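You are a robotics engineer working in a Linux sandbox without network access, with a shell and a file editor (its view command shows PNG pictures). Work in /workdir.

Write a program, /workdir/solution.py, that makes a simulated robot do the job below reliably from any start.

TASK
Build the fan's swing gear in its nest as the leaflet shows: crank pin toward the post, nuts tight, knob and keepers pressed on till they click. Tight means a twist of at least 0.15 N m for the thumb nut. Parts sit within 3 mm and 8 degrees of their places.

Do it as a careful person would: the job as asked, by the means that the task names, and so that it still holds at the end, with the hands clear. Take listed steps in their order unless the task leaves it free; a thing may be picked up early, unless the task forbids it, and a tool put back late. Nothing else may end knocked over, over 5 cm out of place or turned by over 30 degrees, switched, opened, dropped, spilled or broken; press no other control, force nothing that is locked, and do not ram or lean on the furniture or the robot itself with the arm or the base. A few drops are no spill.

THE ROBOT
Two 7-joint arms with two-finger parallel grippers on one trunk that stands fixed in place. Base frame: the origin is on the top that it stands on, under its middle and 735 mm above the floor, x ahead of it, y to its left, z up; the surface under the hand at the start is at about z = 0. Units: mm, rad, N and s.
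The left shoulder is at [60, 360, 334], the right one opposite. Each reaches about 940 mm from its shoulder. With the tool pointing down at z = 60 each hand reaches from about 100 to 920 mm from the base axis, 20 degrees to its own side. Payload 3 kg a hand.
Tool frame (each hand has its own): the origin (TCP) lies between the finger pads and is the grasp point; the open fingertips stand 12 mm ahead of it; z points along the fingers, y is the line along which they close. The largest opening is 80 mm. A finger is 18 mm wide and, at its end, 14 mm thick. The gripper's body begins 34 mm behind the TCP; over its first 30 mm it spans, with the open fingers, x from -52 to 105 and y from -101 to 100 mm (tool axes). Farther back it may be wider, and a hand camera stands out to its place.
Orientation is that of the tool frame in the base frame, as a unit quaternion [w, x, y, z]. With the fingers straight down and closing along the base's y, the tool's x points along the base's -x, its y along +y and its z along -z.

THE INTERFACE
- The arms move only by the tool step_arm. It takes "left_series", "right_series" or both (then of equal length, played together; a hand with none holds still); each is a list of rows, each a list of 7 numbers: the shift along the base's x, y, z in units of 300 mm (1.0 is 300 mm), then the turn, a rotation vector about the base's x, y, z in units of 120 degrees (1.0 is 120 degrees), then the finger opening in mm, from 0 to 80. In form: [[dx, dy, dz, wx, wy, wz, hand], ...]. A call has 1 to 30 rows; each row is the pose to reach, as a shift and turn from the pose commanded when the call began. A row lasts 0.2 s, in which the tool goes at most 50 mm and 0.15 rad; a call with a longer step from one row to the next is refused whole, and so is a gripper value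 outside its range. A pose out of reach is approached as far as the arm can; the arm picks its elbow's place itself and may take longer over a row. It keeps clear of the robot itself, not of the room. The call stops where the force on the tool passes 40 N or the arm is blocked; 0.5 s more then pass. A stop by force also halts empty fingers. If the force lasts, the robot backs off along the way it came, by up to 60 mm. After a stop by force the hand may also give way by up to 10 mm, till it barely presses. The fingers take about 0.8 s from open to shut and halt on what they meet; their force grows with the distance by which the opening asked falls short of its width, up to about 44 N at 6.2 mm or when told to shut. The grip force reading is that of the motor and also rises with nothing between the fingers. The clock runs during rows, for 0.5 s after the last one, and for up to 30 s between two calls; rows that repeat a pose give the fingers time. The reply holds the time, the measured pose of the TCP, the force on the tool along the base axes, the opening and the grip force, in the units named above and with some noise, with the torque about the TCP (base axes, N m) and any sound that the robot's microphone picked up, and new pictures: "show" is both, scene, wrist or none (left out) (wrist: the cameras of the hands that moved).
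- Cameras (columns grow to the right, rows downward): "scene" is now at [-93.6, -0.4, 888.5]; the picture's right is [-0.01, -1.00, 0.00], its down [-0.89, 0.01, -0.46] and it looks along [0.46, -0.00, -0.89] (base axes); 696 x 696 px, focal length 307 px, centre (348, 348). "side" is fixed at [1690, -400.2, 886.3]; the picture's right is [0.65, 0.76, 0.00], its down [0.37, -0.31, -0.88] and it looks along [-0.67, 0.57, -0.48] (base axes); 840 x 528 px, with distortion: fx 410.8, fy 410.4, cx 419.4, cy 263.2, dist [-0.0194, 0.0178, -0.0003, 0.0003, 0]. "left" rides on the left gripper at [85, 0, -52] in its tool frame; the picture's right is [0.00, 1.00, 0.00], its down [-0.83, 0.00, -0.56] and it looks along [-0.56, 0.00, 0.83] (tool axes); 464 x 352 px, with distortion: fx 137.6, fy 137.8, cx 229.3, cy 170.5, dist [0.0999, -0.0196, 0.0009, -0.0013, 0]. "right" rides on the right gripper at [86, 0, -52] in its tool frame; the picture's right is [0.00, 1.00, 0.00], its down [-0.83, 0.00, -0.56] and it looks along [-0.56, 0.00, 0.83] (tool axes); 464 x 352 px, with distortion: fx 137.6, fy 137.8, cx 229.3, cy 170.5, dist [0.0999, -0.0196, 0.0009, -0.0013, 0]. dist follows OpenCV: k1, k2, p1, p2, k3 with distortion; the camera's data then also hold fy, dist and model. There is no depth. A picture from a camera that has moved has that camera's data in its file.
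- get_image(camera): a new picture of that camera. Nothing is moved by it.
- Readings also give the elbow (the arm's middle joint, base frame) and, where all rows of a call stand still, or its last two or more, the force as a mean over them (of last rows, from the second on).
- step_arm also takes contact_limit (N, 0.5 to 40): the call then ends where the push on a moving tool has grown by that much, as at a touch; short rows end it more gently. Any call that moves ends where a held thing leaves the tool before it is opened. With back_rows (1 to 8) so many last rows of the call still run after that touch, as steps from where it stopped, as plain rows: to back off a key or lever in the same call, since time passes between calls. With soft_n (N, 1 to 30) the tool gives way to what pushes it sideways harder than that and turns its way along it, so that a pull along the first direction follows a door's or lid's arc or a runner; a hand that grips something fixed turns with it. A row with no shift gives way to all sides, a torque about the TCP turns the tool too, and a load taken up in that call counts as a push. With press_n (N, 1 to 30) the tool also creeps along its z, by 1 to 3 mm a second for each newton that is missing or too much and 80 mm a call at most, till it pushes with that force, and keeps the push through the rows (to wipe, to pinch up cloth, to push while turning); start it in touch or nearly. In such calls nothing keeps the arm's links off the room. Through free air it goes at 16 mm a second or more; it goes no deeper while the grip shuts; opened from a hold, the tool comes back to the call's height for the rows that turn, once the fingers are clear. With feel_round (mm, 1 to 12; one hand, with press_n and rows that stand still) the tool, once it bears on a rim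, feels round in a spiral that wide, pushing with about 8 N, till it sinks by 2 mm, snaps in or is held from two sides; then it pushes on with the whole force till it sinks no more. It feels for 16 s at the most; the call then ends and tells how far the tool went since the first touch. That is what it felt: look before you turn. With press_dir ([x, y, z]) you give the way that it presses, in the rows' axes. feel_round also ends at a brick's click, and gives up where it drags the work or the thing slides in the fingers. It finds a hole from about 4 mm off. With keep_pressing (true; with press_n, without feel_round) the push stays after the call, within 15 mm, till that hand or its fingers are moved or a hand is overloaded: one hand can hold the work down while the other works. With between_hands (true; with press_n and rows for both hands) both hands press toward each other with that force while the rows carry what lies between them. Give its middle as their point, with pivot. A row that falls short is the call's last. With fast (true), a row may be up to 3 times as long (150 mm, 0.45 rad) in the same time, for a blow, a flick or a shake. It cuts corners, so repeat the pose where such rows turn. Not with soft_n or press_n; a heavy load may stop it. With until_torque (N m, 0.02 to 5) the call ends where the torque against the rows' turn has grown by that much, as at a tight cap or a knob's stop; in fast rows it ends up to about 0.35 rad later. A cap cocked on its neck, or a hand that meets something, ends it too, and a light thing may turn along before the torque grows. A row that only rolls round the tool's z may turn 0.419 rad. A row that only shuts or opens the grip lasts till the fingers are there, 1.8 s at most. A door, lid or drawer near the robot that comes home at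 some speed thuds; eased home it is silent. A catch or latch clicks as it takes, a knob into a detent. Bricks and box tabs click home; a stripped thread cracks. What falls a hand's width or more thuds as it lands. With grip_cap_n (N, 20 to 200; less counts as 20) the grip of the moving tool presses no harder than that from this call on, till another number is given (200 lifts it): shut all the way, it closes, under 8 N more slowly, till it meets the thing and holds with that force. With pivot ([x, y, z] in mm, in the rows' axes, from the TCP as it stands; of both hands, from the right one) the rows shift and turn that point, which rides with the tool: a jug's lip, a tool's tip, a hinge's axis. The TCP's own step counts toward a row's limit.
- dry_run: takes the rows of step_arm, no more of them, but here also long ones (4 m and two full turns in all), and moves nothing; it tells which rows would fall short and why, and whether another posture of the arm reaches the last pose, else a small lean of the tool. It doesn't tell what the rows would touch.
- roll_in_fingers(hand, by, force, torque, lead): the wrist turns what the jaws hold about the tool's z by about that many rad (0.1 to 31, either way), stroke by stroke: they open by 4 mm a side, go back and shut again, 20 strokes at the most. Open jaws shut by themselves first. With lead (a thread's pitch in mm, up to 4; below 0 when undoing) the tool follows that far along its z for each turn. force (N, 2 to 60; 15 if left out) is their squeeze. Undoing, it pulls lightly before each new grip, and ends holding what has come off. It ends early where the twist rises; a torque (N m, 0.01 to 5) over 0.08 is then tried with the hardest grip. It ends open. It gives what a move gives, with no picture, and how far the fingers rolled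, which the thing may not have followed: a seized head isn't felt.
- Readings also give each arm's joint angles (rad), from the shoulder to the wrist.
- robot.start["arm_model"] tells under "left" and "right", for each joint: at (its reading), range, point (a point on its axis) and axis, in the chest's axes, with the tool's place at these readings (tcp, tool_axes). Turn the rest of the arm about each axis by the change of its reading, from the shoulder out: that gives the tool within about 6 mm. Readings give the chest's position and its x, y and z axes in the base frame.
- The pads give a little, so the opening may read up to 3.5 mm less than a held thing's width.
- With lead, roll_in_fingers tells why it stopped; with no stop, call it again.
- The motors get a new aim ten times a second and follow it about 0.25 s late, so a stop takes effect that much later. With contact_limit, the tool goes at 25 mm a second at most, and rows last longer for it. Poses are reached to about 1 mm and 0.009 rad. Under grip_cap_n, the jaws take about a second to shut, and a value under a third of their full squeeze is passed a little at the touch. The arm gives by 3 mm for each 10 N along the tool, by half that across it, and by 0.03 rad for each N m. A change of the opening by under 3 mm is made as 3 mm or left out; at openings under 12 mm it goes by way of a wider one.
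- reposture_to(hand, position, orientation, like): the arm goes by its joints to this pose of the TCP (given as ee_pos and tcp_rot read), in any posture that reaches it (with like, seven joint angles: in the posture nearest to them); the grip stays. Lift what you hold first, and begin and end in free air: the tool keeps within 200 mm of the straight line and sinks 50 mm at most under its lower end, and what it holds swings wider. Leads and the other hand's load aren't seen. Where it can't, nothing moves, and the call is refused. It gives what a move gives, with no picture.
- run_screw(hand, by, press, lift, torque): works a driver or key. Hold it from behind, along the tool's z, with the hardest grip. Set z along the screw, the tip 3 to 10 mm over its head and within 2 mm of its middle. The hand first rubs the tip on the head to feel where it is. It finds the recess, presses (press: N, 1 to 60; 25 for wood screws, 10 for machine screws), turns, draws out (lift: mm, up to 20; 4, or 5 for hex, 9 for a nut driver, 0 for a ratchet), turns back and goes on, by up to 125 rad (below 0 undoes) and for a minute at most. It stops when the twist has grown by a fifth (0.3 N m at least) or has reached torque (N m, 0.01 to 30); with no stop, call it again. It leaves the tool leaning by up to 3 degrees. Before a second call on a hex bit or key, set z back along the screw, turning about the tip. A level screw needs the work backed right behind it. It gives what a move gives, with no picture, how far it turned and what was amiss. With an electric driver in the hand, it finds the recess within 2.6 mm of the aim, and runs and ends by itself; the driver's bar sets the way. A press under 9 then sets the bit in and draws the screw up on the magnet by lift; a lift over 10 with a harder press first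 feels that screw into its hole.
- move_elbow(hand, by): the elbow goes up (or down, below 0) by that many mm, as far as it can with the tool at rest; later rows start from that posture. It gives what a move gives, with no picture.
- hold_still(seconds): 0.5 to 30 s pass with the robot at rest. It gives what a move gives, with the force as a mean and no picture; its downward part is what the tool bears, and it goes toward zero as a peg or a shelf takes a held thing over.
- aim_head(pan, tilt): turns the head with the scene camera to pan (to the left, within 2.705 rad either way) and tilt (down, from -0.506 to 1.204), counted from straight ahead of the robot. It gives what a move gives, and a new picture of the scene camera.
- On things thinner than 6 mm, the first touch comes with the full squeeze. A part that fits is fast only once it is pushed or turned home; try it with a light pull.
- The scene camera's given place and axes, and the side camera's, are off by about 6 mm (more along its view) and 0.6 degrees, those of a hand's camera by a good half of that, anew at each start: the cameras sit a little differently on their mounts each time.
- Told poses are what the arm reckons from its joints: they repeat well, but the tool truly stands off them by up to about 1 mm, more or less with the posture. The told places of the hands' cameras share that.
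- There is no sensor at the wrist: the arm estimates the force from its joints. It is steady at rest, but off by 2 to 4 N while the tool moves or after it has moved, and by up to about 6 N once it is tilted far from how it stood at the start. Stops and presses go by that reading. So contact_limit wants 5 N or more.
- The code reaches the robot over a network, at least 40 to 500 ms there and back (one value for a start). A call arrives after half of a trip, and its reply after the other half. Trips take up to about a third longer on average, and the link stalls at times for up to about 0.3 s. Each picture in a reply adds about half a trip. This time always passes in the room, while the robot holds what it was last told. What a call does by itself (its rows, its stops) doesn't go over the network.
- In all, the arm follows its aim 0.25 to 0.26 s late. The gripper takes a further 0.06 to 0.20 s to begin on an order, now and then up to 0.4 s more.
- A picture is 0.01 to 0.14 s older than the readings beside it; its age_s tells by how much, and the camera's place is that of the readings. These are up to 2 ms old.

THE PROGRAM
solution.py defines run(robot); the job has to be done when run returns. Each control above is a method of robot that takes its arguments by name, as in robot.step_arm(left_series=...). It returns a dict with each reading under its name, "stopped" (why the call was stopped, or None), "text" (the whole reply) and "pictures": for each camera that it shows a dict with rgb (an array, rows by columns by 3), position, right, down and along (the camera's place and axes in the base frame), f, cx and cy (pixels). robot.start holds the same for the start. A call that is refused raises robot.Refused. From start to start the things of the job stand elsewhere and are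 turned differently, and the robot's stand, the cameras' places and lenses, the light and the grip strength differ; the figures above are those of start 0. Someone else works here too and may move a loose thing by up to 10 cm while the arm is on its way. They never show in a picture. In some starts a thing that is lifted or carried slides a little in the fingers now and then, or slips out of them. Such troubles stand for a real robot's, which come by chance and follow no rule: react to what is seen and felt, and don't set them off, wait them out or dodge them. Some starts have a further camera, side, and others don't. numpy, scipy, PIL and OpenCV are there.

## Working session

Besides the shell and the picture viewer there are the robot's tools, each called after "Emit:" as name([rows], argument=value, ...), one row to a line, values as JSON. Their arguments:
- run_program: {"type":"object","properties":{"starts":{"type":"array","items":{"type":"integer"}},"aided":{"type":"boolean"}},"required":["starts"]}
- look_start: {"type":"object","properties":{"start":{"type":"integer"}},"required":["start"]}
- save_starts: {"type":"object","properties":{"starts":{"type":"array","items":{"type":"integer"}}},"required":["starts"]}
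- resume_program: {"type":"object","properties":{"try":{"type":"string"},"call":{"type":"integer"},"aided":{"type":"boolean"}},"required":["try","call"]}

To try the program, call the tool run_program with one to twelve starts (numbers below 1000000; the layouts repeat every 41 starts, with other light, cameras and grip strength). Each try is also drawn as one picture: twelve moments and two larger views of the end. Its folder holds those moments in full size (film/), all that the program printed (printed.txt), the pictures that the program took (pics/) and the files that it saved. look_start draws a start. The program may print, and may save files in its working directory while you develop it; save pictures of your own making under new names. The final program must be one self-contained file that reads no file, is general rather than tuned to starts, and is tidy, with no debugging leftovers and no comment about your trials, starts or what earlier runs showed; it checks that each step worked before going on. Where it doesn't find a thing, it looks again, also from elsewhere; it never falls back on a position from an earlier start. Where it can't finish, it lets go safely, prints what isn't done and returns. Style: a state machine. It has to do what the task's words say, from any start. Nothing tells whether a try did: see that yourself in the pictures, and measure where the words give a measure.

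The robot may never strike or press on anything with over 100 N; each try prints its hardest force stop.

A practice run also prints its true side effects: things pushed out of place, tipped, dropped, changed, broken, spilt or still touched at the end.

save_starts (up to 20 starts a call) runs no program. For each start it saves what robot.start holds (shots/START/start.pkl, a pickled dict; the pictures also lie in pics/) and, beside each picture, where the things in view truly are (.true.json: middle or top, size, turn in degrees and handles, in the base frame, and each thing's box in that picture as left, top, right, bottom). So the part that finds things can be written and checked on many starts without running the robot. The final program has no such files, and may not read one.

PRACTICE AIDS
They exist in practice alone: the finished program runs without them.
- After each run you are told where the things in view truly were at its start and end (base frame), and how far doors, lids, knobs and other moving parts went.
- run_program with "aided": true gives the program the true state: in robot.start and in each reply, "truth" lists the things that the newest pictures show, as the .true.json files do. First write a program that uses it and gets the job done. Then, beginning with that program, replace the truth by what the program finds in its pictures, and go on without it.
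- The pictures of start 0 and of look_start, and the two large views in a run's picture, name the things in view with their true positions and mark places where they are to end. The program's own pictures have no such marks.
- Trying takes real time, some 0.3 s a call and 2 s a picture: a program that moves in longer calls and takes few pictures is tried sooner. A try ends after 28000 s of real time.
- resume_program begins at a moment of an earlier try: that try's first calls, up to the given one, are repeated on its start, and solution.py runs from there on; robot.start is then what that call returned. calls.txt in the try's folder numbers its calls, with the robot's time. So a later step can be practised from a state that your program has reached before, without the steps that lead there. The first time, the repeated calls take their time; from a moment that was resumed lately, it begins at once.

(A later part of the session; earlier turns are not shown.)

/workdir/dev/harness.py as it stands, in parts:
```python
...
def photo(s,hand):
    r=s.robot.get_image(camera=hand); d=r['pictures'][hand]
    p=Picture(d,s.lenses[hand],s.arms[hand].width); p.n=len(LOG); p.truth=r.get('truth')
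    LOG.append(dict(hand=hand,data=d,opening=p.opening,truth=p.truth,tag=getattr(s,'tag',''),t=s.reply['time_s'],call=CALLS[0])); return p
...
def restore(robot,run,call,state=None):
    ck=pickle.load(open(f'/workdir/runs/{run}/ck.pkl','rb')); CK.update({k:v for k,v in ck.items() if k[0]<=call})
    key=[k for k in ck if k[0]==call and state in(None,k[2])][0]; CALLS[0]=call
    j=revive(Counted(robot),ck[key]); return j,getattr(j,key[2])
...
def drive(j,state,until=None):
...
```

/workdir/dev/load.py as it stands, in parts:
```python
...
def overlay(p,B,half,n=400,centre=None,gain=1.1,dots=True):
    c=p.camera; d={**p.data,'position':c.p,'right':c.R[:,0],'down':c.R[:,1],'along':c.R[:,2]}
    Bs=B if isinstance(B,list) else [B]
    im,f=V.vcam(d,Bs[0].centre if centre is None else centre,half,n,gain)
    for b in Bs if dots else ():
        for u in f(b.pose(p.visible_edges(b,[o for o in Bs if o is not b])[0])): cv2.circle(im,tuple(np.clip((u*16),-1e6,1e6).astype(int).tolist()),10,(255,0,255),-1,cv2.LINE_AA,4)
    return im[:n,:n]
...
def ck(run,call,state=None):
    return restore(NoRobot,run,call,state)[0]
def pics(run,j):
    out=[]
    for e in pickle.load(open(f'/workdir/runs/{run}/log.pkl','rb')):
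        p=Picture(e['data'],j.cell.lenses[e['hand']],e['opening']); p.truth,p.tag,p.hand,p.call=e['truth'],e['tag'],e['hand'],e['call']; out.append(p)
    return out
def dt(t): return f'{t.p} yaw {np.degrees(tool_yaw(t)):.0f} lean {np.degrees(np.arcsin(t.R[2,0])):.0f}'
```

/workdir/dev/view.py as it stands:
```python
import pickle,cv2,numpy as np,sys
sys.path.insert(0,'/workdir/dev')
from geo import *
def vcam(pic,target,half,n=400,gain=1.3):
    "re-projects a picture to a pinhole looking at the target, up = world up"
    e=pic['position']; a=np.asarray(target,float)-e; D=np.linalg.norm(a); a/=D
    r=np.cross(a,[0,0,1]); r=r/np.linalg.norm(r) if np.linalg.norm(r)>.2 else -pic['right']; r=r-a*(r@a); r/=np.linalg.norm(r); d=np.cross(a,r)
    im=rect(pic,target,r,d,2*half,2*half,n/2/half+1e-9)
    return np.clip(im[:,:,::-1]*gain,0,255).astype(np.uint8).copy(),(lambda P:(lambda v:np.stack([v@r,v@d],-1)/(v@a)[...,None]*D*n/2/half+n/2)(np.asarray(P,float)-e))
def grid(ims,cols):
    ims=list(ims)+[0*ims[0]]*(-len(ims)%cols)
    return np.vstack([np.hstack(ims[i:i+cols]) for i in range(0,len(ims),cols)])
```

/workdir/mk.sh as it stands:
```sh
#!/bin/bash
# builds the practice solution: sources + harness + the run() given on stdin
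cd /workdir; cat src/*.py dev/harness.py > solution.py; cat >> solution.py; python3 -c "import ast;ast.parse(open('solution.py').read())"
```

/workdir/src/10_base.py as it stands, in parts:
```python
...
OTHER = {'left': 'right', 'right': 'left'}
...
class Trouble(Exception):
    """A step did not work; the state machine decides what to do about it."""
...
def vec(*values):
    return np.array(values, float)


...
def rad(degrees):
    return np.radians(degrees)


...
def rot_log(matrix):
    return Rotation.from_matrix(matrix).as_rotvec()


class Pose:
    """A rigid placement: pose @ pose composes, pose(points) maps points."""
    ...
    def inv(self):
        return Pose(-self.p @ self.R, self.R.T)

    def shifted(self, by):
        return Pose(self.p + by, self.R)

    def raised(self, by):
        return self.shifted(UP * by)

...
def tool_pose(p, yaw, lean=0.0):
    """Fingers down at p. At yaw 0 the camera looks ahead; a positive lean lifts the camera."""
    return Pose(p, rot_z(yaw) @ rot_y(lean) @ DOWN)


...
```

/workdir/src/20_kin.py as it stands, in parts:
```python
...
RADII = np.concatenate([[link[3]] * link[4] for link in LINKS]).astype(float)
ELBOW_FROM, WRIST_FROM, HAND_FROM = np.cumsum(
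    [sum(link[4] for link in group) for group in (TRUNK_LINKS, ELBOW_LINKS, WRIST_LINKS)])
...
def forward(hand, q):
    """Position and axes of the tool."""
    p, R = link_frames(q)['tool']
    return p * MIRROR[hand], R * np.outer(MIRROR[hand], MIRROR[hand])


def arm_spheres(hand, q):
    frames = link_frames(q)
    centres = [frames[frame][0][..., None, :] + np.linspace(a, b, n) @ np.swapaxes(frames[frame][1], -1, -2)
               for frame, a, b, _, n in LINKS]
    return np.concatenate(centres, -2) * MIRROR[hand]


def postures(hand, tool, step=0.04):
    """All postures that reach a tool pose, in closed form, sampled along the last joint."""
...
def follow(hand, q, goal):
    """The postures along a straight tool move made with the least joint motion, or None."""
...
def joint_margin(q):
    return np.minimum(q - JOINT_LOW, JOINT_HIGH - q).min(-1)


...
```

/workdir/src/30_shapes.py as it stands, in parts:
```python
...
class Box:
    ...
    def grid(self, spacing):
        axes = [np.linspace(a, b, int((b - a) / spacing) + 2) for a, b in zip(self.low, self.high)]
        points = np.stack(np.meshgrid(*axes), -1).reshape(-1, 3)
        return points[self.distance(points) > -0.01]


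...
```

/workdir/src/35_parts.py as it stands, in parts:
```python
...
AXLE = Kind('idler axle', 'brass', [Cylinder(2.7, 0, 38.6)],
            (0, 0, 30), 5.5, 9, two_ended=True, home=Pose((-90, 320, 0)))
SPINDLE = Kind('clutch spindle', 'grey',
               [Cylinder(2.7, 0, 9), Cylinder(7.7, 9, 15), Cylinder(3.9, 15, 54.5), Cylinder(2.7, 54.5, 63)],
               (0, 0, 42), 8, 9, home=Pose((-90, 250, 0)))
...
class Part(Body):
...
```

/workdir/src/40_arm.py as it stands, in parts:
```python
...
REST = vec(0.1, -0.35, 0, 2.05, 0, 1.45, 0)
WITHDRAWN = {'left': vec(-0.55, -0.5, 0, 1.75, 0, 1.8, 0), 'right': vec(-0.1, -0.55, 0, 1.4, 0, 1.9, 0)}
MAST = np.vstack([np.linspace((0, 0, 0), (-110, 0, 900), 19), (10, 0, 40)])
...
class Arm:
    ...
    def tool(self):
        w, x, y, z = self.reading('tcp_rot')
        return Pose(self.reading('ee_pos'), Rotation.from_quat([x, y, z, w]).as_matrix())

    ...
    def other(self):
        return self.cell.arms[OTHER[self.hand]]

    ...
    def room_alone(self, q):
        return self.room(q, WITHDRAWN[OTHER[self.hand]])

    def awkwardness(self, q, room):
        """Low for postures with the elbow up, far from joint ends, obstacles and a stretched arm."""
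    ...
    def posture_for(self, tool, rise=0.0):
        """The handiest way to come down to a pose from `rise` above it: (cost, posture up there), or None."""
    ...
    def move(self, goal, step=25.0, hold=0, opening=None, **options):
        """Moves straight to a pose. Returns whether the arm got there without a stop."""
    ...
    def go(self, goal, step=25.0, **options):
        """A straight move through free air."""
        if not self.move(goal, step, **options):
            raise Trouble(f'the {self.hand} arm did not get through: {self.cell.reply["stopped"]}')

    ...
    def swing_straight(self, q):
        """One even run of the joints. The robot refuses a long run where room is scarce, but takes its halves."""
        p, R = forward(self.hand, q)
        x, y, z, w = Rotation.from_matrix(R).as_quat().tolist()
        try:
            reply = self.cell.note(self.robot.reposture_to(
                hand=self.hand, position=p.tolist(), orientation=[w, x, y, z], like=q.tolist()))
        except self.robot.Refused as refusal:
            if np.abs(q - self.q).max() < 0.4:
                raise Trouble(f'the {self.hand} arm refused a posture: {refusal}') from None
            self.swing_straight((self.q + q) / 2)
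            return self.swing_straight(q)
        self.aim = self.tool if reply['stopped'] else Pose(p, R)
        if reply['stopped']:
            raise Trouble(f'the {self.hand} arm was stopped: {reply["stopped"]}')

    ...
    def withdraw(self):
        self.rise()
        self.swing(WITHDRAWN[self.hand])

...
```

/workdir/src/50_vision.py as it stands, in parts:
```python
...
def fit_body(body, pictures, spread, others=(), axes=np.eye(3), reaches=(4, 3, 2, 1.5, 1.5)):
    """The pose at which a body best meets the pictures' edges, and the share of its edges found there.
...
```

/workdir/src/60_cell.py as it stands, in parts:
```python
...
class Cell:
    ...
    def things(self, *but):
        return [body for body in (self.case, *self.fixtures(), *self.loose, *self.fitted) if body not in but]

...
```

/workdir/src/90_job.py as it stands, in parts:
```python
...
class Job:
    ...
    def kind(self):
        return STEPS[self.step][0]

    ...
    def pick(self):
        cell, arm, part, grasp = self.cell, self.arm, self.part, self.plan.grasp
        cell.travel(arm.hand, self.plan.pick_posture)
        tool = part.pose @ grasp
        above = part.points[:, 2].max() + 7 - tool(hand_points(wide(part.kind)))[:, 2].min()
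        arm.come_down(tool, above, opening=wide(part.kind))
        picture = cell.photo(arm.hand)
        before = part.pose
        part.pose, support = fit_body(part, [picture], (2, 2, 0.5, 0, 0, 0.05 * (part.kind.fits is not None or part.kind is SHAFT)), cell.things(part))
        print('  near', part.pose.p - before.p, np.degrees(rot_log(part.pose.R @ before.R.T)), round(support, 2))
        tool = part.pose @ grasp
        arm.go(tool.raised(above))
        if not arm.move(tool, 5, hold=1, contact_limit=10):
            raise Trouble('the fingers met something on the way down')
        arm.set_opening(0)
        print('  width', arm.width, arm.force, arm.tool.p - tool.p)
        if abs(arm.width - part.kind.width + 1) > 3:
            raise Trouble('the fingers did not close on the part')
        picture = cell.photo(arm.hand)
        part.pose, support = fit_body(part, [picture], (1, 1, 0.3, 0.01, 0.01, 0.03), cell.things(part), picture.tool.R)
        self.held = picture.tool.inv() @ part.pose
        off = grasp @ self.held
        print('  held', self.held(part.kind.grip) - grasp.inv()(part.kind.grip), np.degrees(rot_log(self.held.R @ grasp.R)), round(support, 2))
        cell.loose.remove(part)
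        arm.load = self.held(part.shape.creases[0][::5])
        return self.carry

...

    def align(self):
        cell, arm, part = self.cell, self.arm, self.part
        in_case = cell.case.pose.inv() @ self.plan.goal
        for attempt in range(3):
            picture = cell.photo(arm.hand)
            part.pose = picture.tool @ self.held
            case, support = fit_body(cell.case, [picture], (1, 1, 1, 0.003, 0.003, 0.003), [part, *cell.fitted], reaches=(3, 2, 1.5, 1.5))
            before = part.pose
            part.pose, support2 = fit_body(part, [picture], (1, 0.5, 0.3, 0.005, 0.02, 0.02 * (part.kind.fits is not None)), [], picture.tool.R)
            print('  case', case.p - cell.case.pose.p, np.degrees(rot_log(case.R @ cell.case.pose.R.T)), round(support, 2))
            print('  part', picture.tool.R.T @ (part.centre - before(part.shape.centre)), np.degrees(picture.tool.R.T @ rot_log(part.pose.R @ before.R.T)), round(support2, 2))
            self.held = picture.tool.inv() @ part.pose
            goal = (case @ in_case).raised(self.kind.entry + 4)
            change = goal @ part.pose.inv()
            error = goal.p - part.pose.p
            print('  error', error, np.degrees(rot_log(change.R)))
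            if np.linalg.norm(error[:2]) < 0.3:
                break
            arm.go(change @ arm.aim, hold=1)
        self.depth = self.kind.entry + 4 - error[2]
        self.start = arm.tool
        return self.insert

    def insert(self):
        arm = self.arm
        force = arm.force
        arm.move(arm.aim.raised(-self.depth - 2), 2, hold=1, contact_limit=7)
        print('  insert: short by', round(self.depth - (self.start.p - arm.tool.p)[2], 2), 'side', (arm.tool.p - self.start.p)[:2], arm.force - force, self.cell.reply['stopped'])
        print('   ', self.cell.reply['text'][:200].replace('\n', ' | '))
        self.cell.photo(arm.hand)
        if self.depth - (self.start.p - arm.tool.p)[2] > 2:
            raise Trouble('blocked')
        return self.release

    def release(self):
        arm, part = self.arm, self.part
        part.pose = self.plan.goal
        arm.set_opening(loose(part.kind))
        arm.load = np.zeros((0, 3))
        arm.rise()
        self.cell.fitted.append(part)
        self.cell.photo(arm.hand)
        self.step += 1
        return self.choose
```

```bash
cd /workdir; cat > /tmp/a.py <<'E'
exec(open('dev/load.py').read())
j=ck('009_start2',75,'choose'); c=j.cell
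p=[p for p in c.loose if p.kind is AXLE][0]
a=c.arms['right']
for yaw in range(-180,180,30):
    T=tool_pose(p.pose((0,0,36)),rad(yaw)); q=postures('right',T,0.08); n=len(q)
    q = q[(joint_margin(q) > 0.04) & (q[:, 3] > 0.65) & (np.abs(q[:, 2]) < 1.7)]
    if not len(q): print(yaw,n); continue
    room=a.room_alone(q); cost=a.awkwardness(q,room); print(yaw,n,len(q),room.max(),q[cost.argmin()],cost.min(),room[cost.argmin()])
    path=follow('right',q[cost.argmin()],T.raised(88)); print('    ',path is not None and (a.room_alone(path),joint_margin(path).min()))
E
python3 /tmp/a.py
```

```text
-180 20 13 15.464038235251735 [ 1.01  1.11  0.44  1.14 -0.48  0.98 -1.65] 3.2318289747548343 2.26904458838834
     (array([  2.27, -10.9 , -20.4 , -25.14, -25.13]), np.float64(0.6157482079195429))
-150 19 11 19.38305352893039 [ 1.06  1.09  0.35  1.15 -0.38  0.96 -2.21] 3.2132620628105615 -0.40652082883113394
     (array([ -0.41, -13.88, -23.62, -28.44, -28.39]), np.float64(0.636093876202632))
-120 18 11 16.103040967770113 [ 1.11  1.08  0.27  1.15 -0.3   0.95 -2.77] 3.2794519305682153 -4.023791326941435
     (array([ -4.02, -16.71, -26.67, -31.57, -31.47]), np.float64(0.6516761991002542))
-90 13 8 2.0860106659672795 [ 1.05  1.1   0.37  1.15 -0.4   0.97 -3.25] 3.2745379427712678 0.11129116403265016
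     (array([  0.11, -13.3 , -23.  , -27.8 , -27.76]), np.float64(0.39135671378721293))
-60 6 3 13.725146483000458 [ 0.76  1.32  0.95  1.1  -1.03  1.17 -3.57] 5.951153848834495 13.725146483000458
     (array([13.73,  5.29, -2.84, -6.88, -6.92]), np.float64(0.07699606302084216))
-30 15 9 3.396584996394864 [ 1.21  1.06  0.12  1.16 -0.13  0.93  1.87] 4.216459329427172 -14.555958042141057
     (array([-14.56, -22.61, -32.19, -37.24, -37.03]), np.float64(0.20499999999999519))
0 19 11 0.10121137003156377 [ 1.04  1.1   0.39  1.15 -0.42  0.97  1.47] 3.320579361064916 0.10121137003130798
     (array([  0.1 , -12.68, -22.33, -27.12, -27.08]), np.float64(0.6049999999999955))
30 19 11 12.928917566621323 [ 1.09  1.08  0.31  1.15 -0.33  0.96  0.91] 3.199980043295553 -1.925223041744232
     (array([ -1.93, -15.58, -25.45, -30.32, -30.24]), np.float64(0.645872112822585))
60 18 11 18.78970154218669 [ 1.03  1.1   0.41  1.15 -0.44  0.97  0.43] 3.232655707981559 1.1942601591447897
     (array([  1.19, -12.09, -21.69, -26.47, -26.44]), np.float64(0.6244080988315763))
90 19 11 2.086010665967052 [ 1.08  1.09  0.32  1.15 -0.35  0.96 -0.13] 3.157610108093719 -1.424874271005379
     (array([ -1.42, -15.02, -24.85, -29.7 , -29.63]), np.float64(0.6427902794812566))
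120 20 13 13.725146483000003 [ 1.02  1.11  0.42  1.14 -0.46  0.98 -0.61] 3.1898291393717075 1.7289829775265275
     (array([  1.73, -11.5 , -21.05, -25.8 , -25.78]), np.float64(0.6201829300129638))
150 19 11 18.728362714476077 [ 1.07  1.09  0.34  1.15 -0.37  0.96 -1.17] 3.151895208027951 -0.918608030810006
     (array([ -0.92, -14.45, -24.24, -29.08, -29.01]), np.float64(0.6395323586091366))
```

```bash
cd /workdir; ./mk.sh <<'E'
def run(robot):
    j,st=restore(robot,'009_start2',87); CALLS[0]=86
    drive(j,j.carry)
E
```

```text
(no output)
```

Emit:
resume_program(try="009_start2", call=86, aided=true)

```text
start 2: the program ran to its end; ended at 218 s after 23 calls; force stops 0; side effects: none; picture: runs/011_start2/film.png
truly, at the start (base frame, mm): worm shaft middle [294.0, 220.0, 26.0], turned -90.0 degrees; clutch spindle middle [270.0, 300.0, 44.0], turned -90.0 degrees; idler gear middle [312.0, 381.0, 23.0], turned 56.0 degrees; crank gear middle [374.0, 417.0, 44.0], turned 178.0 degrees; worm gear middle [460.0, 112.0, 20.0], turned -115.0 degrees; gear case lid middle [437.0, -215.0, 23.0], turned -100.0 degrees; swing link middle [335.0, -150.0, 23.0], turned -90.0 degrees; thumb nut middle [299.0, -178.0, 19.0], turned -117.0 degrees; thumb nut middle [134.0, -216.0, 7.0], turned -6.0 degrees; pull knob middle [249.0, -337.0, 21.0], turned 39.0 degrees; link keeper middle [413.0, -361.0, 18.0], turned -166.0 degrees; link keeper middle [440.0, -315.0, 18.0], turned 27.0 degrees; swing gear leaflet middle [632.0, 50.0, 133.0], turned -90.0 degrees; gear case middle [360.0, 32.0, 45.0], turned -90.0 degrees; swing gear board middle [360.0, 50.0, 14.0], turned -90.0 degrees
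truly, at the end (base frame, mm): worm shaft middle [353.0, 101.0, 33.0], turned -91.0 degrees; clutch spindle middle [270.0, 300.0, 44.0], turned -90.0 degrees; idler axle middle [360.0, 56.0, 35.0], turned -90.0 degrees; idler gear middle [312.0, 381.0, 23.0], turned 56.0 degrees; crank gear middle [374.0, 417.0, 44.0], turned 178.0 degrees; worm gear middle [460.0, 112.0, 20.0], turned -115.0 degrees; clutch spring middle [291.0, -361.0, 17.0], turned 98.0 degrees; gear case lid middle [437.0, -215.0, 23.0], turned -100.0 degrees; swing link middle [335.0, -150.0, 23.0], turned -90.0 degrees; thumb nut middle [299.0, -178.0, 19.0], turned -117.0 degrees; thumb nut middle [134.0, -216.0, 7.0], turned -6.0 degrees; pull knob middle [249.0, -337.0, 21.0], turned 39.0 degrees; link keeper middle [413.0, -361.0, 18.0], turned -166.0 degrees; swing gear leaflet middle [632.0, 50.0, 133.0], turned -90.0 degrees; gear case middle [360.0, 32.0, 45.0], turned -90.0 degrees; swing gear board middle [360.0, 50.0, 14.0], turned -90.0 degrees
[86] t=182 pic=0 step 1 idler axle: carry
[90] t=192 pic=0 step 1 idler axle: align
  case [ 0.39 -0.21  0.47] [ 0.08 -0.09 -0.09] 0.66
  part [-0.48 -0.19 -0.03] [ 0.01 -0.17 -0.  ] 0.76
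  error [0.24 0.19 0.34] [0.11 0.21 0.06]
  case [ 0.47 -0.23  0.42] [ 0.11 -0.13 -0.08] 0.68
  part [-0.35 -0.11 -0.02] [ 0.   -0.12 -0.  ] 0.9
  error [-0.32  0.59  0.28] [ 0.26 -0.22  0.09]
  case [ 0.35 -0.07  0.45] [ 0.12 -0.12 -0.1 ] 0.71
  part [-0.2   0.05 -0.02] [-0.01 -0.07  0.  ] 0.93
  error [-0.49  0.25  0.07] [-0.05  0.07 -0.34]
[96] t=198 pic=3 step 1 idler axle: insert
  insert: short by -0.57 side [1.  0.1] [1.  0.2 5.8] None
    time_s: 200.6 | left_ee_pos: [359.7, 56.9, 50.6] | left_tcp_rot: [0.06, 0.347, 0.936, -0.021] | left_ft_force: [0.6, 0.3, 5.1] | left_moment: [-0.1, 0.18, 0.09] | left_grip_width: 5.0 | left_finger_force: 41.0 | le
[98] t=201 pic=4 step 1 idler axle: release
[101] t=204 pic=5 step 2 clutch spindle: choose
[101] t=204 pic=5 step 2 clutch spindle: pick
  TROUBLE the right arm refused a posture: it found no way there; nothing moved
[105] t=218 pic=5 step 2 clutch spindle: recover
```

```bash
cd /workdir; python3 - <<'E'
s=open('src/40_arm.py').read()
s=s.replace('''        except self.robot.Refused as refusal:
            if np.abs(q - self.q).max() < 0.4:
                raise Trouble(f'the {self.hand} arm refused a posture: {refusal}') from None
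''','''        except self.robot.Refused:
            if np.abs(q - self.q).max() < 0.4:
                return self.go(Pose(p, R))
''').replace('''"""One even run of the joints. The robot refuses a long run where room is scarce, but takes its halves."""''','''"""One even run of the joints. Where room is scarce the robot takes it only in pieces or as a straight move."""''')
open('src/40_arm.py','w').write(s)
E
cat > /tmp/a.py <<'E'
exec(open('dev/load.py').read())
j=ck('011_start2',105); a=j.arm; c=j.cell
print(a.hand,a.q,dt(a.tool),a.room(a.q),j.plan.pick_posture,a.room(j.plan.pick_posture), a.other.q, dt(j.part.pose@j.plan.grasp))
path=np.linspace(a.q,j.plan.pick_posture,8); print(a.room(path))
S=arm_spheres('right',j.plan.pick_posture); O=arm_spheres('left',a.other.q)
D=np.linalg.norm(S[:,None]-O,axis=2)-RADII[:,None]-RADII; i,k=np.unravel_index(D.argmin(),D.shape); print(D.min(),i,k,S[i],O[k],ELBOW_FROM,WRIST_FROM,HAND_FROM)
P=pics('011_start2',j)
ims=[]
for p in P:
    b=Part(AXLE,p.tool@j.held) if p.tag.endswith(('align','insert')) else c.fitted[-1]
    ims+= [overlay(p,[b,c.case],35,400,dots=False),overlay(p,[b,c.case],35,400)]
cv2.imwrite('/tmp/a.png',V.grid(ims[4:],4))
E
python3 /tmp/a.py
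```

```text
right [ 0.53  0.33  0.33  1.72 -0.59  0.95  0.64] [563.8 106.3 333.1] yaw 27 lean -19 [84.58] [ 0.85  0.72  0.5   1.6  -0.41  0.93  0.8 ] [9.07] [-0.53 -0.5  -0.01  1.75 -0.01  1.8   0.01] [270.47 300.56  59.82] yaw 40 lean 0
[ 84.58  97.68 114.77 135.2  123.18  84.32  46.01   9.07]
31.066388456236012 31 12 [193.78 217.98 355.  ] [ 91.18 306.41 334.  ] 17 23 36
```

View /tmp/a.png

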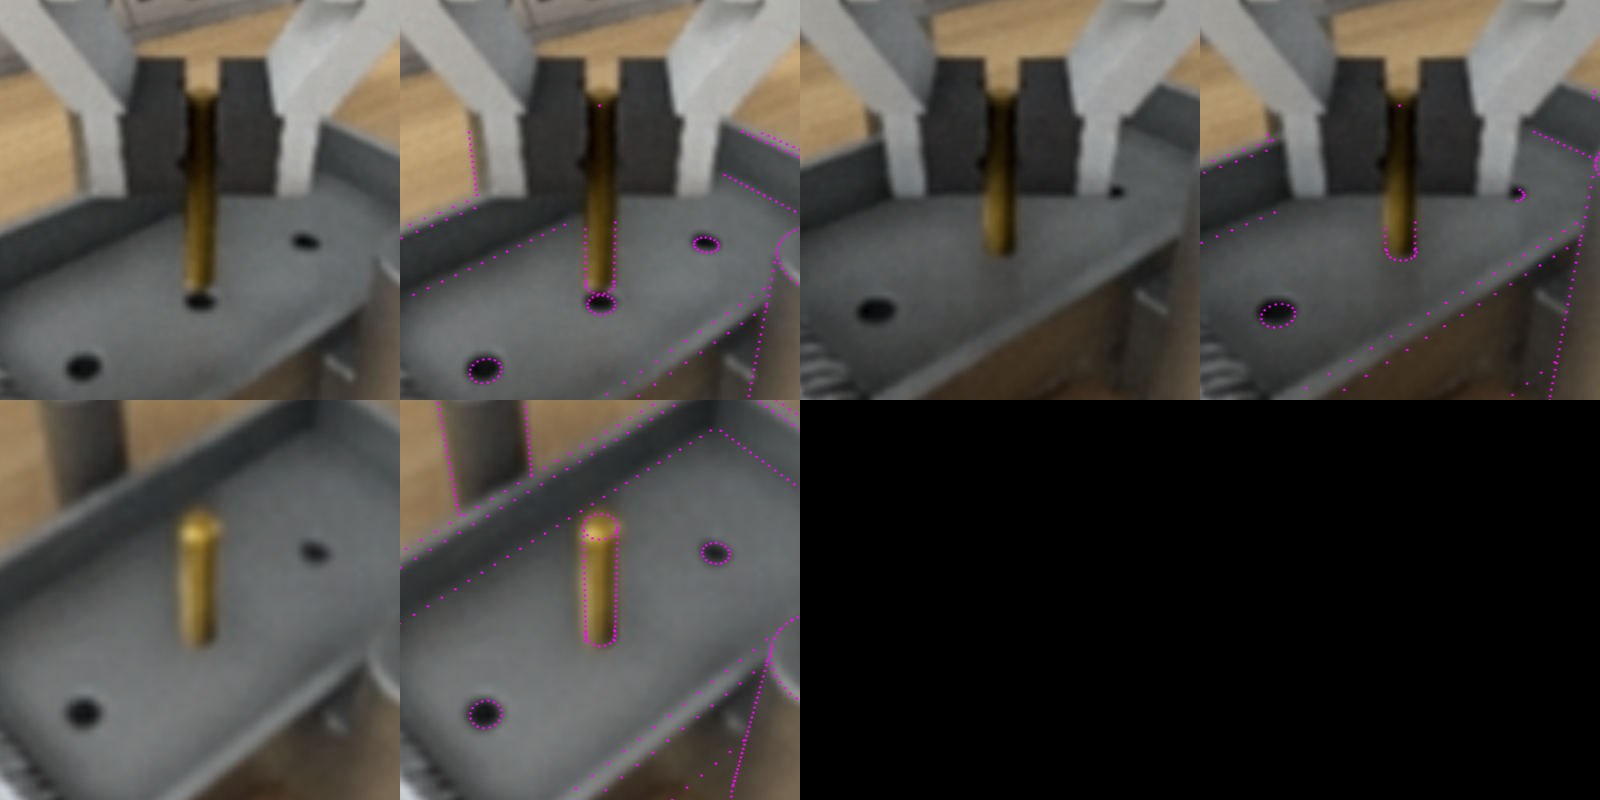

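```bash
cd /workdir; cat > /tmp/a.py <<'E'
exec(open('dev/load.py').read())
j=ck('011_start2',105); c=j.cell
for hand,s in(('right',1),('left',-1)):
  a=c.arms[hand]
  for q1 in (-0.55,-0.1,0.3,0.6,0.9):
    WITHDRAWN[OTHER[hand]]=vec(q1,-0.55,0,1.4,0,1.9,0)
    out=[]
    for x,y in ((220,300),(270,370),(220,420),(270,420),(310,470),(200,250),(120,200),(360,0),(310,-100)):
        r=[a.posture_for(tool_pose((x,s*y,40),rad(yaw)),88) for yaw in range(-180,180,30)]
        r=[f[0] for f in r if f]; out.append(f'{len(r)}:{min(r,default=0):.1f}')
    print(hand,q1,out, forward(OTHER[hand],WITHDRAWN[OTHER[hand]])[0], a.room(WITHDRAWN[OTHER[hand]],WITHDRAWN[OTHER[hand]]))
E
python3 /tmp/a.py
```

```text
right -0.55 ['0:0.0', '0:0.0', '0:0.0', '0:0.0', '0:0.0', '3:1.2', '0:0.0', '12:0.0', '11:0.0'] [315.37 516.57 804.19] [53.56]
right -0.1 ['0:0.0', '7:1.1', '0:0.0', '0:0.0', '0:0.0', '3:0.0', '0:0.0', '12:0.0', '11:0.0'] [358.05 389.91 804.19] [159.82]
right 0.3 ['0:0.0', '11:1.1', '0:0.0', '0:0.0', '0:0.0', '3:0.0', '3:0.8', '12:0.0', '11:0.0'] [346.17 271.48 804.19] [157.56]
right 0.6 ['3:0.5', '11:1.1', '0:0.0', '0:0.0', '0:0.0', '3:0.0', '3:0.7', '12:0.0', '11:0.0'] [307.23 190.86 804.19] [139.58]
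right 0.9 ['3:0.5', '7:1.1', '0:0.0', '0:0.0', '0:0.0', '3:0.0', '3:0.7', '12:0.0', '11:0.0'] [246.2  125.35 804.19] [103.03]
left -0.55 ['0:0.0', '0:0.0', '0:0.0', '0:0.0', '0:0.0', '3:1.2', '0:0.0', '12:0.0', '11:0.0'] [ 315.37 -516.57  804.19] [172.74]
left -0.1 ['0:0.0', '7:1.2', '0:0.0', '0:0.0', '0:0.0', '3:0.0', '0:0.0', '12:0.0', '11:0.0'] [ 358.05 -389.91  804.19] [194.23]
left 0.3 ['0:0.0', '11:1.2', '0:0.0', '0:0.0', '0:0.0', '3:0.0', '3:0.9', '12:0.0', '11:0.0'] [ 346.17 -271.48  804.19] [203.58]
left 0.6 ['3:0.5', '11:1.2', '0:0.0', '0:0.0', '0:0.0', '3:0.0', '3:0.8', '12:0.0', '11:0.0'] [ 307.23 -190.86  804.19] [193.95]
left 0.9 ['3:0.5', '7:1.2', '0:0.0', '0:0.0', '0:0.0', '3:0.0', '3:0.8', '12:0.0', '11:0.0'] [ 246.2  -125.35  804.19] [103.03]
```

```bash
cd /workdir; python3 - <<'E'
s=open('src/40_arm.py').read()
s=s.replace("WITHDRAWN = {'left': vec(-0.55, -0.5, 0, 1.75, 0, 1.8, 0), 'right': vec(-0.1, -0.55, 0, 1.4, 0, 1.9, 0)}","WITHDRAWN = vec(0.55, -0.55, 0, 1.4, 0, 1.9, 0)")
s=s.replace("WITHDRAWN[OTHER[self.hand]]","WITHDRAWN").replace("WITHDRAWN[self.hand]","WITHDRAWN")
s=s.replace("if np.abs(q - self.q).max() < 0.4:","if np.abs(q - self.q).max() < 0.4 and np.linalg.norm(p - self.tool.p) < 130:")
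open('src/40_arm.py','w').write(s)
E
./mk.sh <<'E'
def run(robot):
    j,st=restore(robot,'011_start2',101,'choose')
    drive(j,st)
E
```

```text
(no output)
```

Emit:
resume_program(try="011_start2", call=101, aided=true)

```text
start 2: the program ran to its end; ended at 238 s after 20 calls; force stops 0; side effects: sg spindle is still touched; picture: runs/012_start2/film.png
truly, at the start (base frame, mm): worm shaft middle [294.0, 220.0, 26.0], turned -90.0 degrees; clutch spindle middle [270.0, 300.0, 44.0], turned -90.0 degrees; idler gear middle [312.0, 381.0, 23.0], turned 56.0 degrees; crank gear middle [374.0, 417.0, 44.0], turned 178.0 degrees; worm gear middle [460.0, 112.0, 20.0], turned -115.0 degrees; gear case lid middle [437.0, -215.0, 23.0], turned -100.0 degrees; swing link middle [335.0, -150.0, 23.0], turned -90.0 degrees; thumb nut middle [299.0, -178.0, 19.0], turned -117.0 degrees; thumb nut middle [134.0, -216.0, 7.0], turned -6.0 degrees; pull knob middle [249.0, -337.0, 21.0], turned 39.0 degrees; link keeper middle [413.0, -361.0, 18.0], turned -166.0 degrees; link keeper middle [440.0, -315.0, 18.0], turned 27.0 degrees; swing gear leaflet middle [632.0, 50.0, 133.0], turned -90.0 degrees; gear case middle [360.0, 32.0, 45.0], turned -90.0 degrees; swing gear board middle [360.0, 50.0, 14.0], turned -90.0 degrees
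truly, at the end (base frame, mm): worm shaft middle [353.0, 101.0, 33.0], turned -91.0 degrees; clutch spindle middle [359.0, 82.0, 55.0], turned -79.0 degrees; idler axle middle [360.0, 56.0, 35.0], turned -91.0 degrees; idler gear middle [312.0, 381.0, 23.0], turned 56.0 degrees; crank gear middle [374.0, 417.0, 44.0], turned 178.0 degrees; worm gear middle [460.0, 112.0, 20.0], turned -115.0 degrees; clutch spring middle [291.0, -361.0, 17.0], turned 98.0 degrees; gear case lid middle [437.0, -215.0, 23.0], turned -100.0 degrees; swing link middle [335.0, -150.0, 23.0], turned -90.0 degrees; thumb nut middle [299.0, -178.0, 19.0], turned -117.0 degrees; thumb nut middle [134.0, -216.0, 7.0], turned -6.0 degrees; pull knob middle [249.0, -337.0, 21.0], turned 39.0 degrees; link keeper middle [413.0, -361.0, 18.0], turned -166.0 degrees; gear case middle [360.0, 32.0, 45.0], turned -90.0 degrees; swing gear board middle [360.0, 50.0, 14.0], turned -90.0 degrees; swing gear leaflet middle [632.0, 50.0, 133.0], turned -90.0 degrees
[101] t=204 pic=0 step 2 clutch spindle: choose
[101] t=204 pic=0 step 2 clutch spindle: pick
  near [ 0.34 -0.12  0.07] [0. 0. 0.] 0.72
  width 7.7 [ 0.2 -1.6  0.4] [-0.21  0.05  0.11]
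  held [0.87 0.07 0.41] [ 0.26 -0.04 -0.01] 0.68
[110] t=224 pic=2 step 2 clutch spindle: carry
[113] t=230 pic=2 step 2 clutch spindle: align
  case [-0.31  0.07  0.17] [-0.01 -0.09  0.13] 0.66
  part [-0.65  0.1   0.01] [ 0.02 -1.26  0.  ] 0.78
  error [-1.15 -0.83  0.13] [-0.79  1.    0.04]
  case [-0.2  -0.02  0.3 ] [-0.01 -0.05  0.09] 0.63
  part [-0.   -0.15  0.02] [ 0.07 -0.49  0.  ] 0.75
  error [-0.56 -0.61  0.2 ] [-0.51  0.15 -0.02]
  case [-0.21 -0.22  0.27] [-0.03 -0.03  0.07] 0.62
  part [-0.04  0.09 -0.01] [ 0.08 -0.48  0.  ] 0.71
  error [-0.35  0.28 -0.59] [-0.38  0.6  -0.03]
[119] t=236 pic=5 step 2 clutch spindle: insert
  insert: short by 9.69 side [0. 0.] [ 1.  -0.2  0.8] stopped in row 5 (right hand): the force on the tool changed by as much as was asked; the commanded pose now lies on the row's line, as far along as the tool got
    time_s: 237.4 | left_ee_pos: [316.3, 202.7, 803.5] | left_tcp_rot: [0.186, 0.269, 0.944, -0.052] | left_ft_force: [0.3, 0.2, 1.8] | left_moment: [0.1, 0.37, 0.15] | left_grip_width: 14.0 | left_finger_force: 0.1 | 
  TROUBLE blocked
[121] t=237 pic=6 step 2 clutch spindle: recover
```

```bash
cd /workdir; head -3 runs/011_start2/calls.txt; tail -3 runs/011_start2/calls.txt
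```

```text
1 3.3 s reposture_to
2 7.6 s reposture_to
3 8.0 s get_image
103 211.8 s reposture_to
104 214.9 s reposture_to
105 217.7 s reposture_to
```

```bash
cd /workdir; cat > /tmp/a.py <<'E'
exec(open('dev/load.py').read())
j=ck('012_start2',121); c=j.cell
P=pics('012_start2',j)
ims=[]
for p in P:
    b=Part(SPINDLE,p.tool@j.held) if p.tag.endswith(('align','insert')) else Part(SPINDLE,c.board@SPINDLE.home)
    ims+= [overlay(p,[b,c.case],25,400,b.pose((0,0,12)),dots=False),overlay(p,[b,c.case],25,400,b.pose((0,0,12)))]
cv2.imwrite('/tmp/a.png',V.grid(ims,4))
E
python3 /tmp/a.py
```

```text
(no output)
```

View /tmp/a.png

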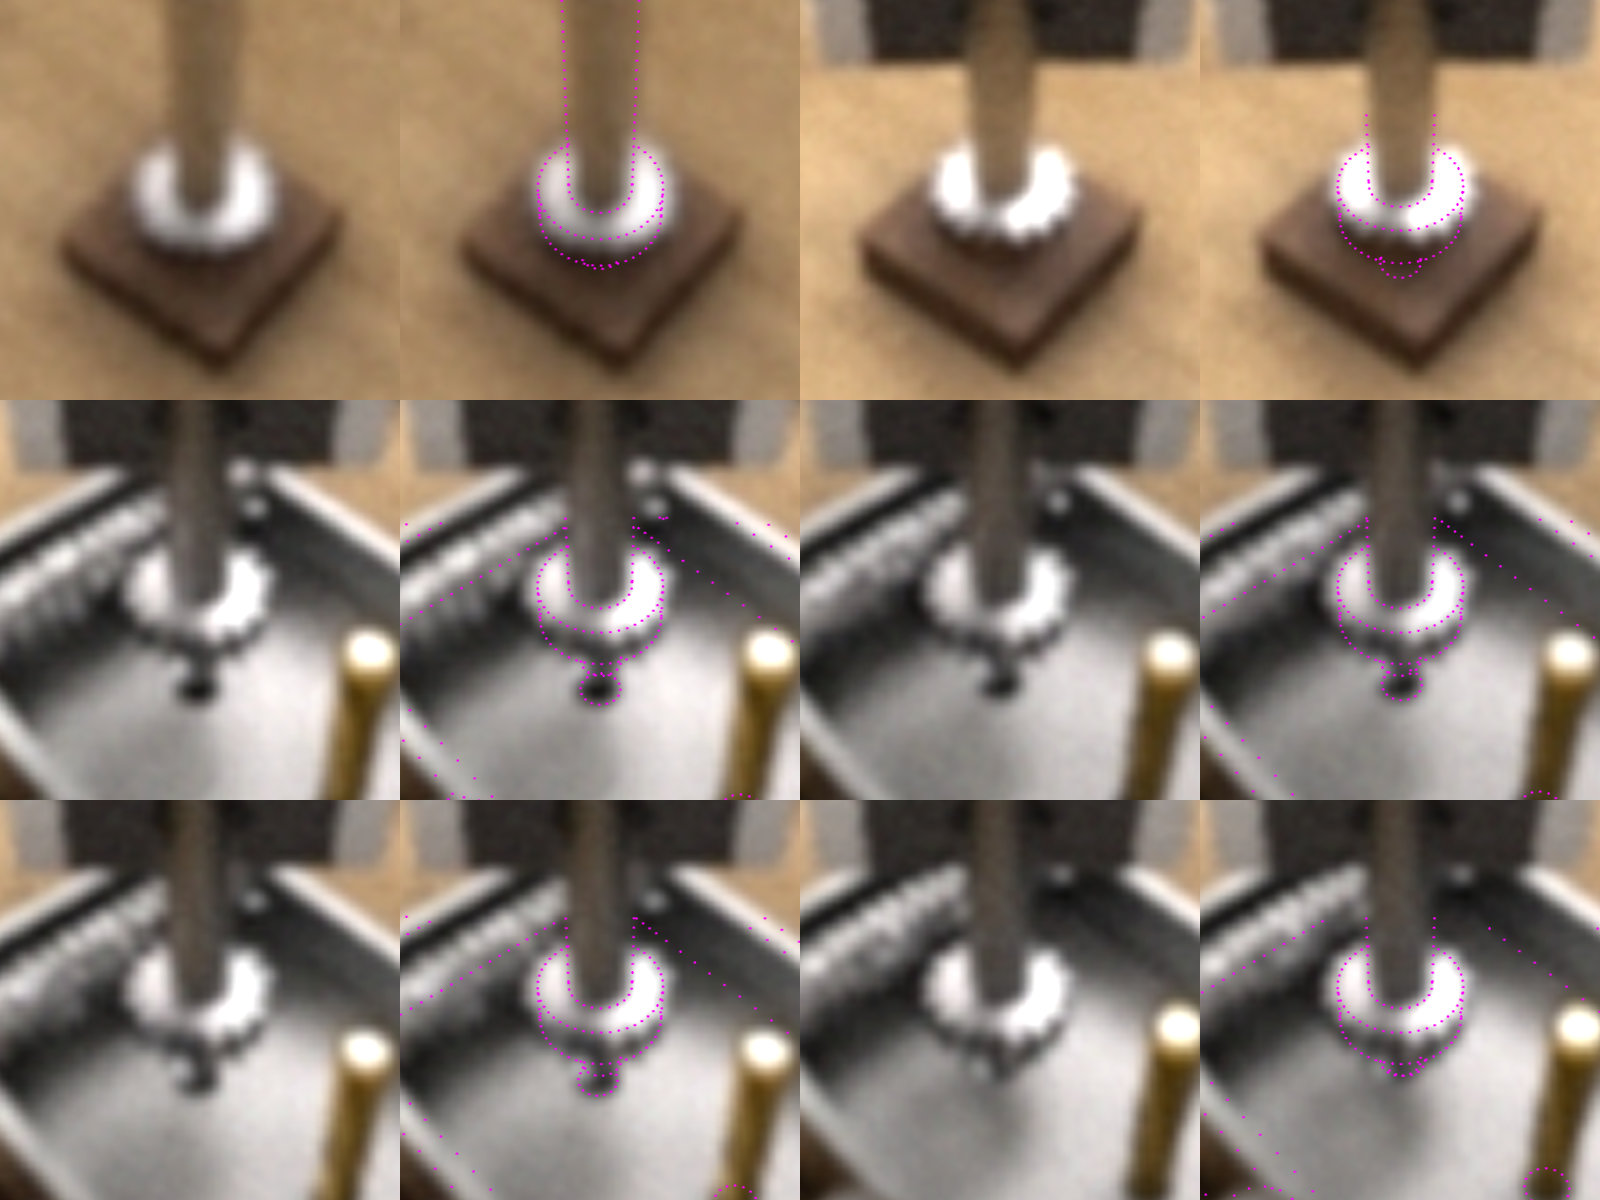

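```bash
cd /workdir; cat >> dev/harness.py <<'E'
def extra(r):
    keys=('time_s','left_','right_','chest','head')
    return [l for l in r['text'].split('\n') if not l.startswith(keys)]
E
python3 - <<'E'
s=open('/workdir/src/90_job.py').read()
old=s[s.index("    def align(self):"):s.index("    def release(self):")]
new='''    def align(self):
        cell, arm, part = self.cell, self.arm, self.part
        in_case = cell.case.pose.inv() @ self.plan.goal
        for attempt in range(2):
            picture = cell.photo(arm.hand)
            part.pose = picture.tool @ self.held
            case, support = fit_body(cell.case, [picture], (1, 1, 1, 0.003, 0.003, 0.003), [part, *cell.fitted], reaches=(3, 2, 1.5, 1.5))
            pose, support2 = fit_body(part, [picture], (1, 0.5, 0.3, 0.005, 0.02, 0.02 * (part.kind.fits is not None)), [], picture.tool.R)
            print('  case', case.p - cell.case.pose.p, np.degrees(rot_log(case.R @ cell.case.pose.R.T)), round(support, 2))
            print('  part', picture.tool.R.T @ (pose(part.shape.centre) - part.centre), np.degrees(picture.tool.R.T @ rot_log(pose.R @ part.pose.R.T)), round(support2, 2))
            goal = (case @ in_case).raised(self.kind.entry + 4)
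            change = goal @ part.pose.inv()
            error = goal.p - part.pose.p
            print('  error', error, np.degrees(rot_log(change.R)))
            self.home = goal.raised(-self.kind.entry - 4) @ self.held.inv()
            if np.linalg.norm(error[:2]) < 0.4:
                break
            arm.go(change @ arm.aim, hold=1)
        return self.insert

    def shortfall(self):
        return self.arm.tool.p[2] - self.home.p[2]

    def tell(self, what, force):
        arm = self.arm
        print(' ', what, 'short by', round(self.shortfall(), 2), 'side', (arm.tool.p - self.home.p)[:2], arm.force - force, self.cell.reply['time_s'], extra(self.cell.reply))

    def insert(self):
        arm = self.arm
        force = arm.force
        arm.move(arm.aim.raised(-self.shortfall() - 2), 2, hold=1, contact_limit=7)
        self.tell('insert', force)
        self.cell.photo(arm.hand)
        return self.feel if self.shortfall() > 1.5 else self.release

    def feel(self):
        arm = self.arm
        force = arm.force
        arm.move(arm.aim, hold=2, press_n=10, feel_round=3, press_dir=[0, 0, -1])
        self.tell('feel', force)
        self.cell.photo(arm.hand)
        if self.shortfall() > 1.5:
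            raise Trouble('blocked')
        return self.release

'''
s=s.replace(old,new)
s=s.replace('''        part.pose, support = fit_body(part, [picture], (1, 1, 0.3, 0.01, 0.01, 0.03), cell.things(part), picture.tool.R)
        self.held = picture.tool.inv() @ part.pose
        off = grasp @ self.held
        print('  held', self.held(part.kind.grip) - grasp.inv()(part.kind.grip), np.degrees(rot_log(self.held.R @ grasp.R)), round(support, 2))
''','''        pose, support = fit_body(part, [picture], (1, 1, 0.3, 0.01, 0.01, 0.03), cell.things(part), picture.tool.R)
        seen = picture.tool.inv() @ pose
        self.held = picture.tool.inv() @ part.pose
        self.held = self.held.shifted(-self.held(part.kind.grip) * (0, 1, 0))
        print('  held', seen(part.kind.grip) - self.held(part.kind.grip), np.degrees(rot_log(seen.R @ self.held.R.T)), round(support, 2))
''')
open('/workdir/src/90_job.py','w').write(s)
E
./mk.sh <<'E'
def run(robot):
    j,st=restore(robot,'012_start2',121)
    j.home=j.start.raised(-j.depth)
    drive(j,j.feel)
E
```

```text
(no output)
```

Emit:
resume_program(try="012_start2", call=121, aided=true)

```text
start 2: the program ran to its end; ended at 439 s after 112 calls; force stops 0; side effects: sg nut0 is still touched; picture: runs/013_start2/film.png
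truly, at the start (base frame, mm): worm shaft middle [294.0, 220.0, 26.0], turned -90.0 degrees; clutch spindle middle [270.0, 300.0, 44.0], turned -90.0 degrees; idler gear middle [312.0, 381.0, 23.0], turned 56.0 degrees; crank gear middle [374.0, 417.0, 44.0], turned 178.0 degrees; worm gear middle [460.0, 112.0, 20.0], turned -115.0 degrees; gear case lid middle [437.0, -215.0, 23.0], turned -100.0 degrees; swing link middle [335.0, -150.0, 23.0], turned -90.0 degrees; thumb nut middle [299.0, -178.0, 19.0], turned -117.0 degrees; thumb nut middle [134.0, -216.0, 7.0], turned -6.0 degrees; pull knob middle [249.0, -337.0, 21.0], turned 39.0 degrees; link keeper middle [413.0, -361.0, 18.0], turned -166.0 degrees; link keeper middle [440.0, -315.0, 18.0], turned 27.0 degrees; swing gear leaflet middle [632.0, 50.0, 133.0], turned -90.0 degrees; gear case middle [360.0, 32.0, 45.0], turned -90.0 degrees; swing gear board middle [360.0, 50.0, 14.0], turned -90.0 degrees
truly, at the end (base frame, mm): worm shaft middle [353.0, 101.0, 33.0], turned -90.0 degrees; clutch spindle middle [360.0, 83.0, 47.0], turned -78.0 degrees; idler gear middle [360.0, 57.0, 35.0], turned 86.0 degrees; crank gear middle [360.0, 27.0, 47.0], turned -90.0 degrees; gear case lid middle [361.0, 56.0, 49.0], turned -90.0 degrees; swing link middle [335.0, -150.0, 23.0], turned -90.0 degrees; thumb nut middle [401.0, 51.0, 72.0], turned -99.0 degrees; thumb nut middle [134.0, -216.0, 7.0], turned -6.0 degrees; pull knob middle [249.0, -337.0, 21.0], turned 39.0 degrees; link keeper middle [413.0, -361.0, 18.0], turned -166.0 degrees; gear case middle [360.0, 32.0, 45.0], turned -90.0 degrees; swing gear board middle [360.0, 50.0, 14.0], turned -90.0 degrees; swing gear leaflet middle [632.0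, 50.0, 133.0], turned -90.0 degrees
ints allow a turn about the tool's z of: [3.84, -3.491]", 'the left tool went since the first touch: [-0.8, -2.1, -24.1]', 'stopped in row 3 (left hand): it sank and bears again, or is held from two sides; the commanded pose is now the measured one']
[197] t=379 pic=24 step 6 clutch spring: release
[200] t=382 pic=25 step 7 lid: choose
[200] t=382 pic=25 step 7 lid: pick
  near [-0.24 -0.33 -0.22] [ 0.    0.   -0.34] 0.67
  width 57.8 [ 2.   0.7 -0.3] [0.59 0.13 0.62]
  held [ 0.04 -0.36 -0.07] [-0.08 -0.19 -0.07] 0.71
[207] t=393 pic=27 step 7 lid: carry
[210] t=400 pic=27 step 7 lid: align
  case [-0.37 -0.11  0.13] [-0.01  0.01  0.02] 0.51
  part [ 0.13 -0.31 -0.21] [-0.03 -0.14  0.02] 0.9
  error [-0.3  -0.19  0.31] [-0.09 -0.04  0.06]
[211] t=400 pic=28 step 7 lid: insert
  insert short by -0.04 side [0.5  0.11] [-1.3  1.   3.7] 404.2 ["left joints allow a turn about the tool's z of: [3.665, -3.665]", "stopped in row 15 (left hand): the force on the tool changed by as much as was asked; the commanded pose now lies on the row's line, as far along as the tool got"]
[213] t=404 pic=29 step 7 lid: release
[216] t=408 pic=30 step 8 thumb nut: choose
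[216] t=408 pic=30 step 8 thumb nut: pick
  near [ 0.89 -0.16 -0.04] [0. 0. 0.] 0.8
  width 23.8 [-0.9  1.6  0.9] [ 0.11 -0.14  0.34]
  held [-0.24 -0.42  0.03] [0.   0.06 0.  ] 0.77
[223] t=420 pic=32 step 8 thumb nut: carry
[226] t=426 pic=32 step 8 thumb nut: align
  case [ 0.33 -0.38 -0.13] [-0.02  0.07  0.17] 0.56
  part [-0.12 -0.25  0.05] [-0.01  0.33 -0.  ] 0.74
  error [ 0.13 -0.39 -0.37] [ 0.11 -0.03  0.17]
  case [0.3  0.02 0.18] [-0.07  0.06  0.05] 0.59
  part [-0.1  -0.28  0.04] [-0.01  0.31 -0.  ] 0.75
  error [ 0.09 -0.02 -0.06] [ 0.06 -0.03  0.05]
[229] t=428 pic=34 step 8 thumb nut: insert
  insert short by 6.63 side [ 0.24 -0.29] [0.5 1.4 0.2] 431.2 ["left joints allow a turn about the tool's z of: [5.061, -2.094]", "stopped in row 8 (left hand): the force on the tool changed by as much as was asked; the commanded pose now lies on the row's line, as far along as the tool got"]
[231] t=431 pic=35 step 8 thumb nut: feel
  feel short by 6.13 side [0.74 0.71] [-0.1 -3.2 -0.2] 438.3 ["left joints allow a turn about the tool's z of: [5.061, -2.094]", 'the left tool went since the first touch: [0.4, 1.0, -0.2]', 'stopped in row 3 (left hand): it sank and bears again, or is held from two sides; the commanded pose is now the measured one']
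  TROUBLE blocked
[233] t=438 pic=36 step 8 thumb nut: recover
```

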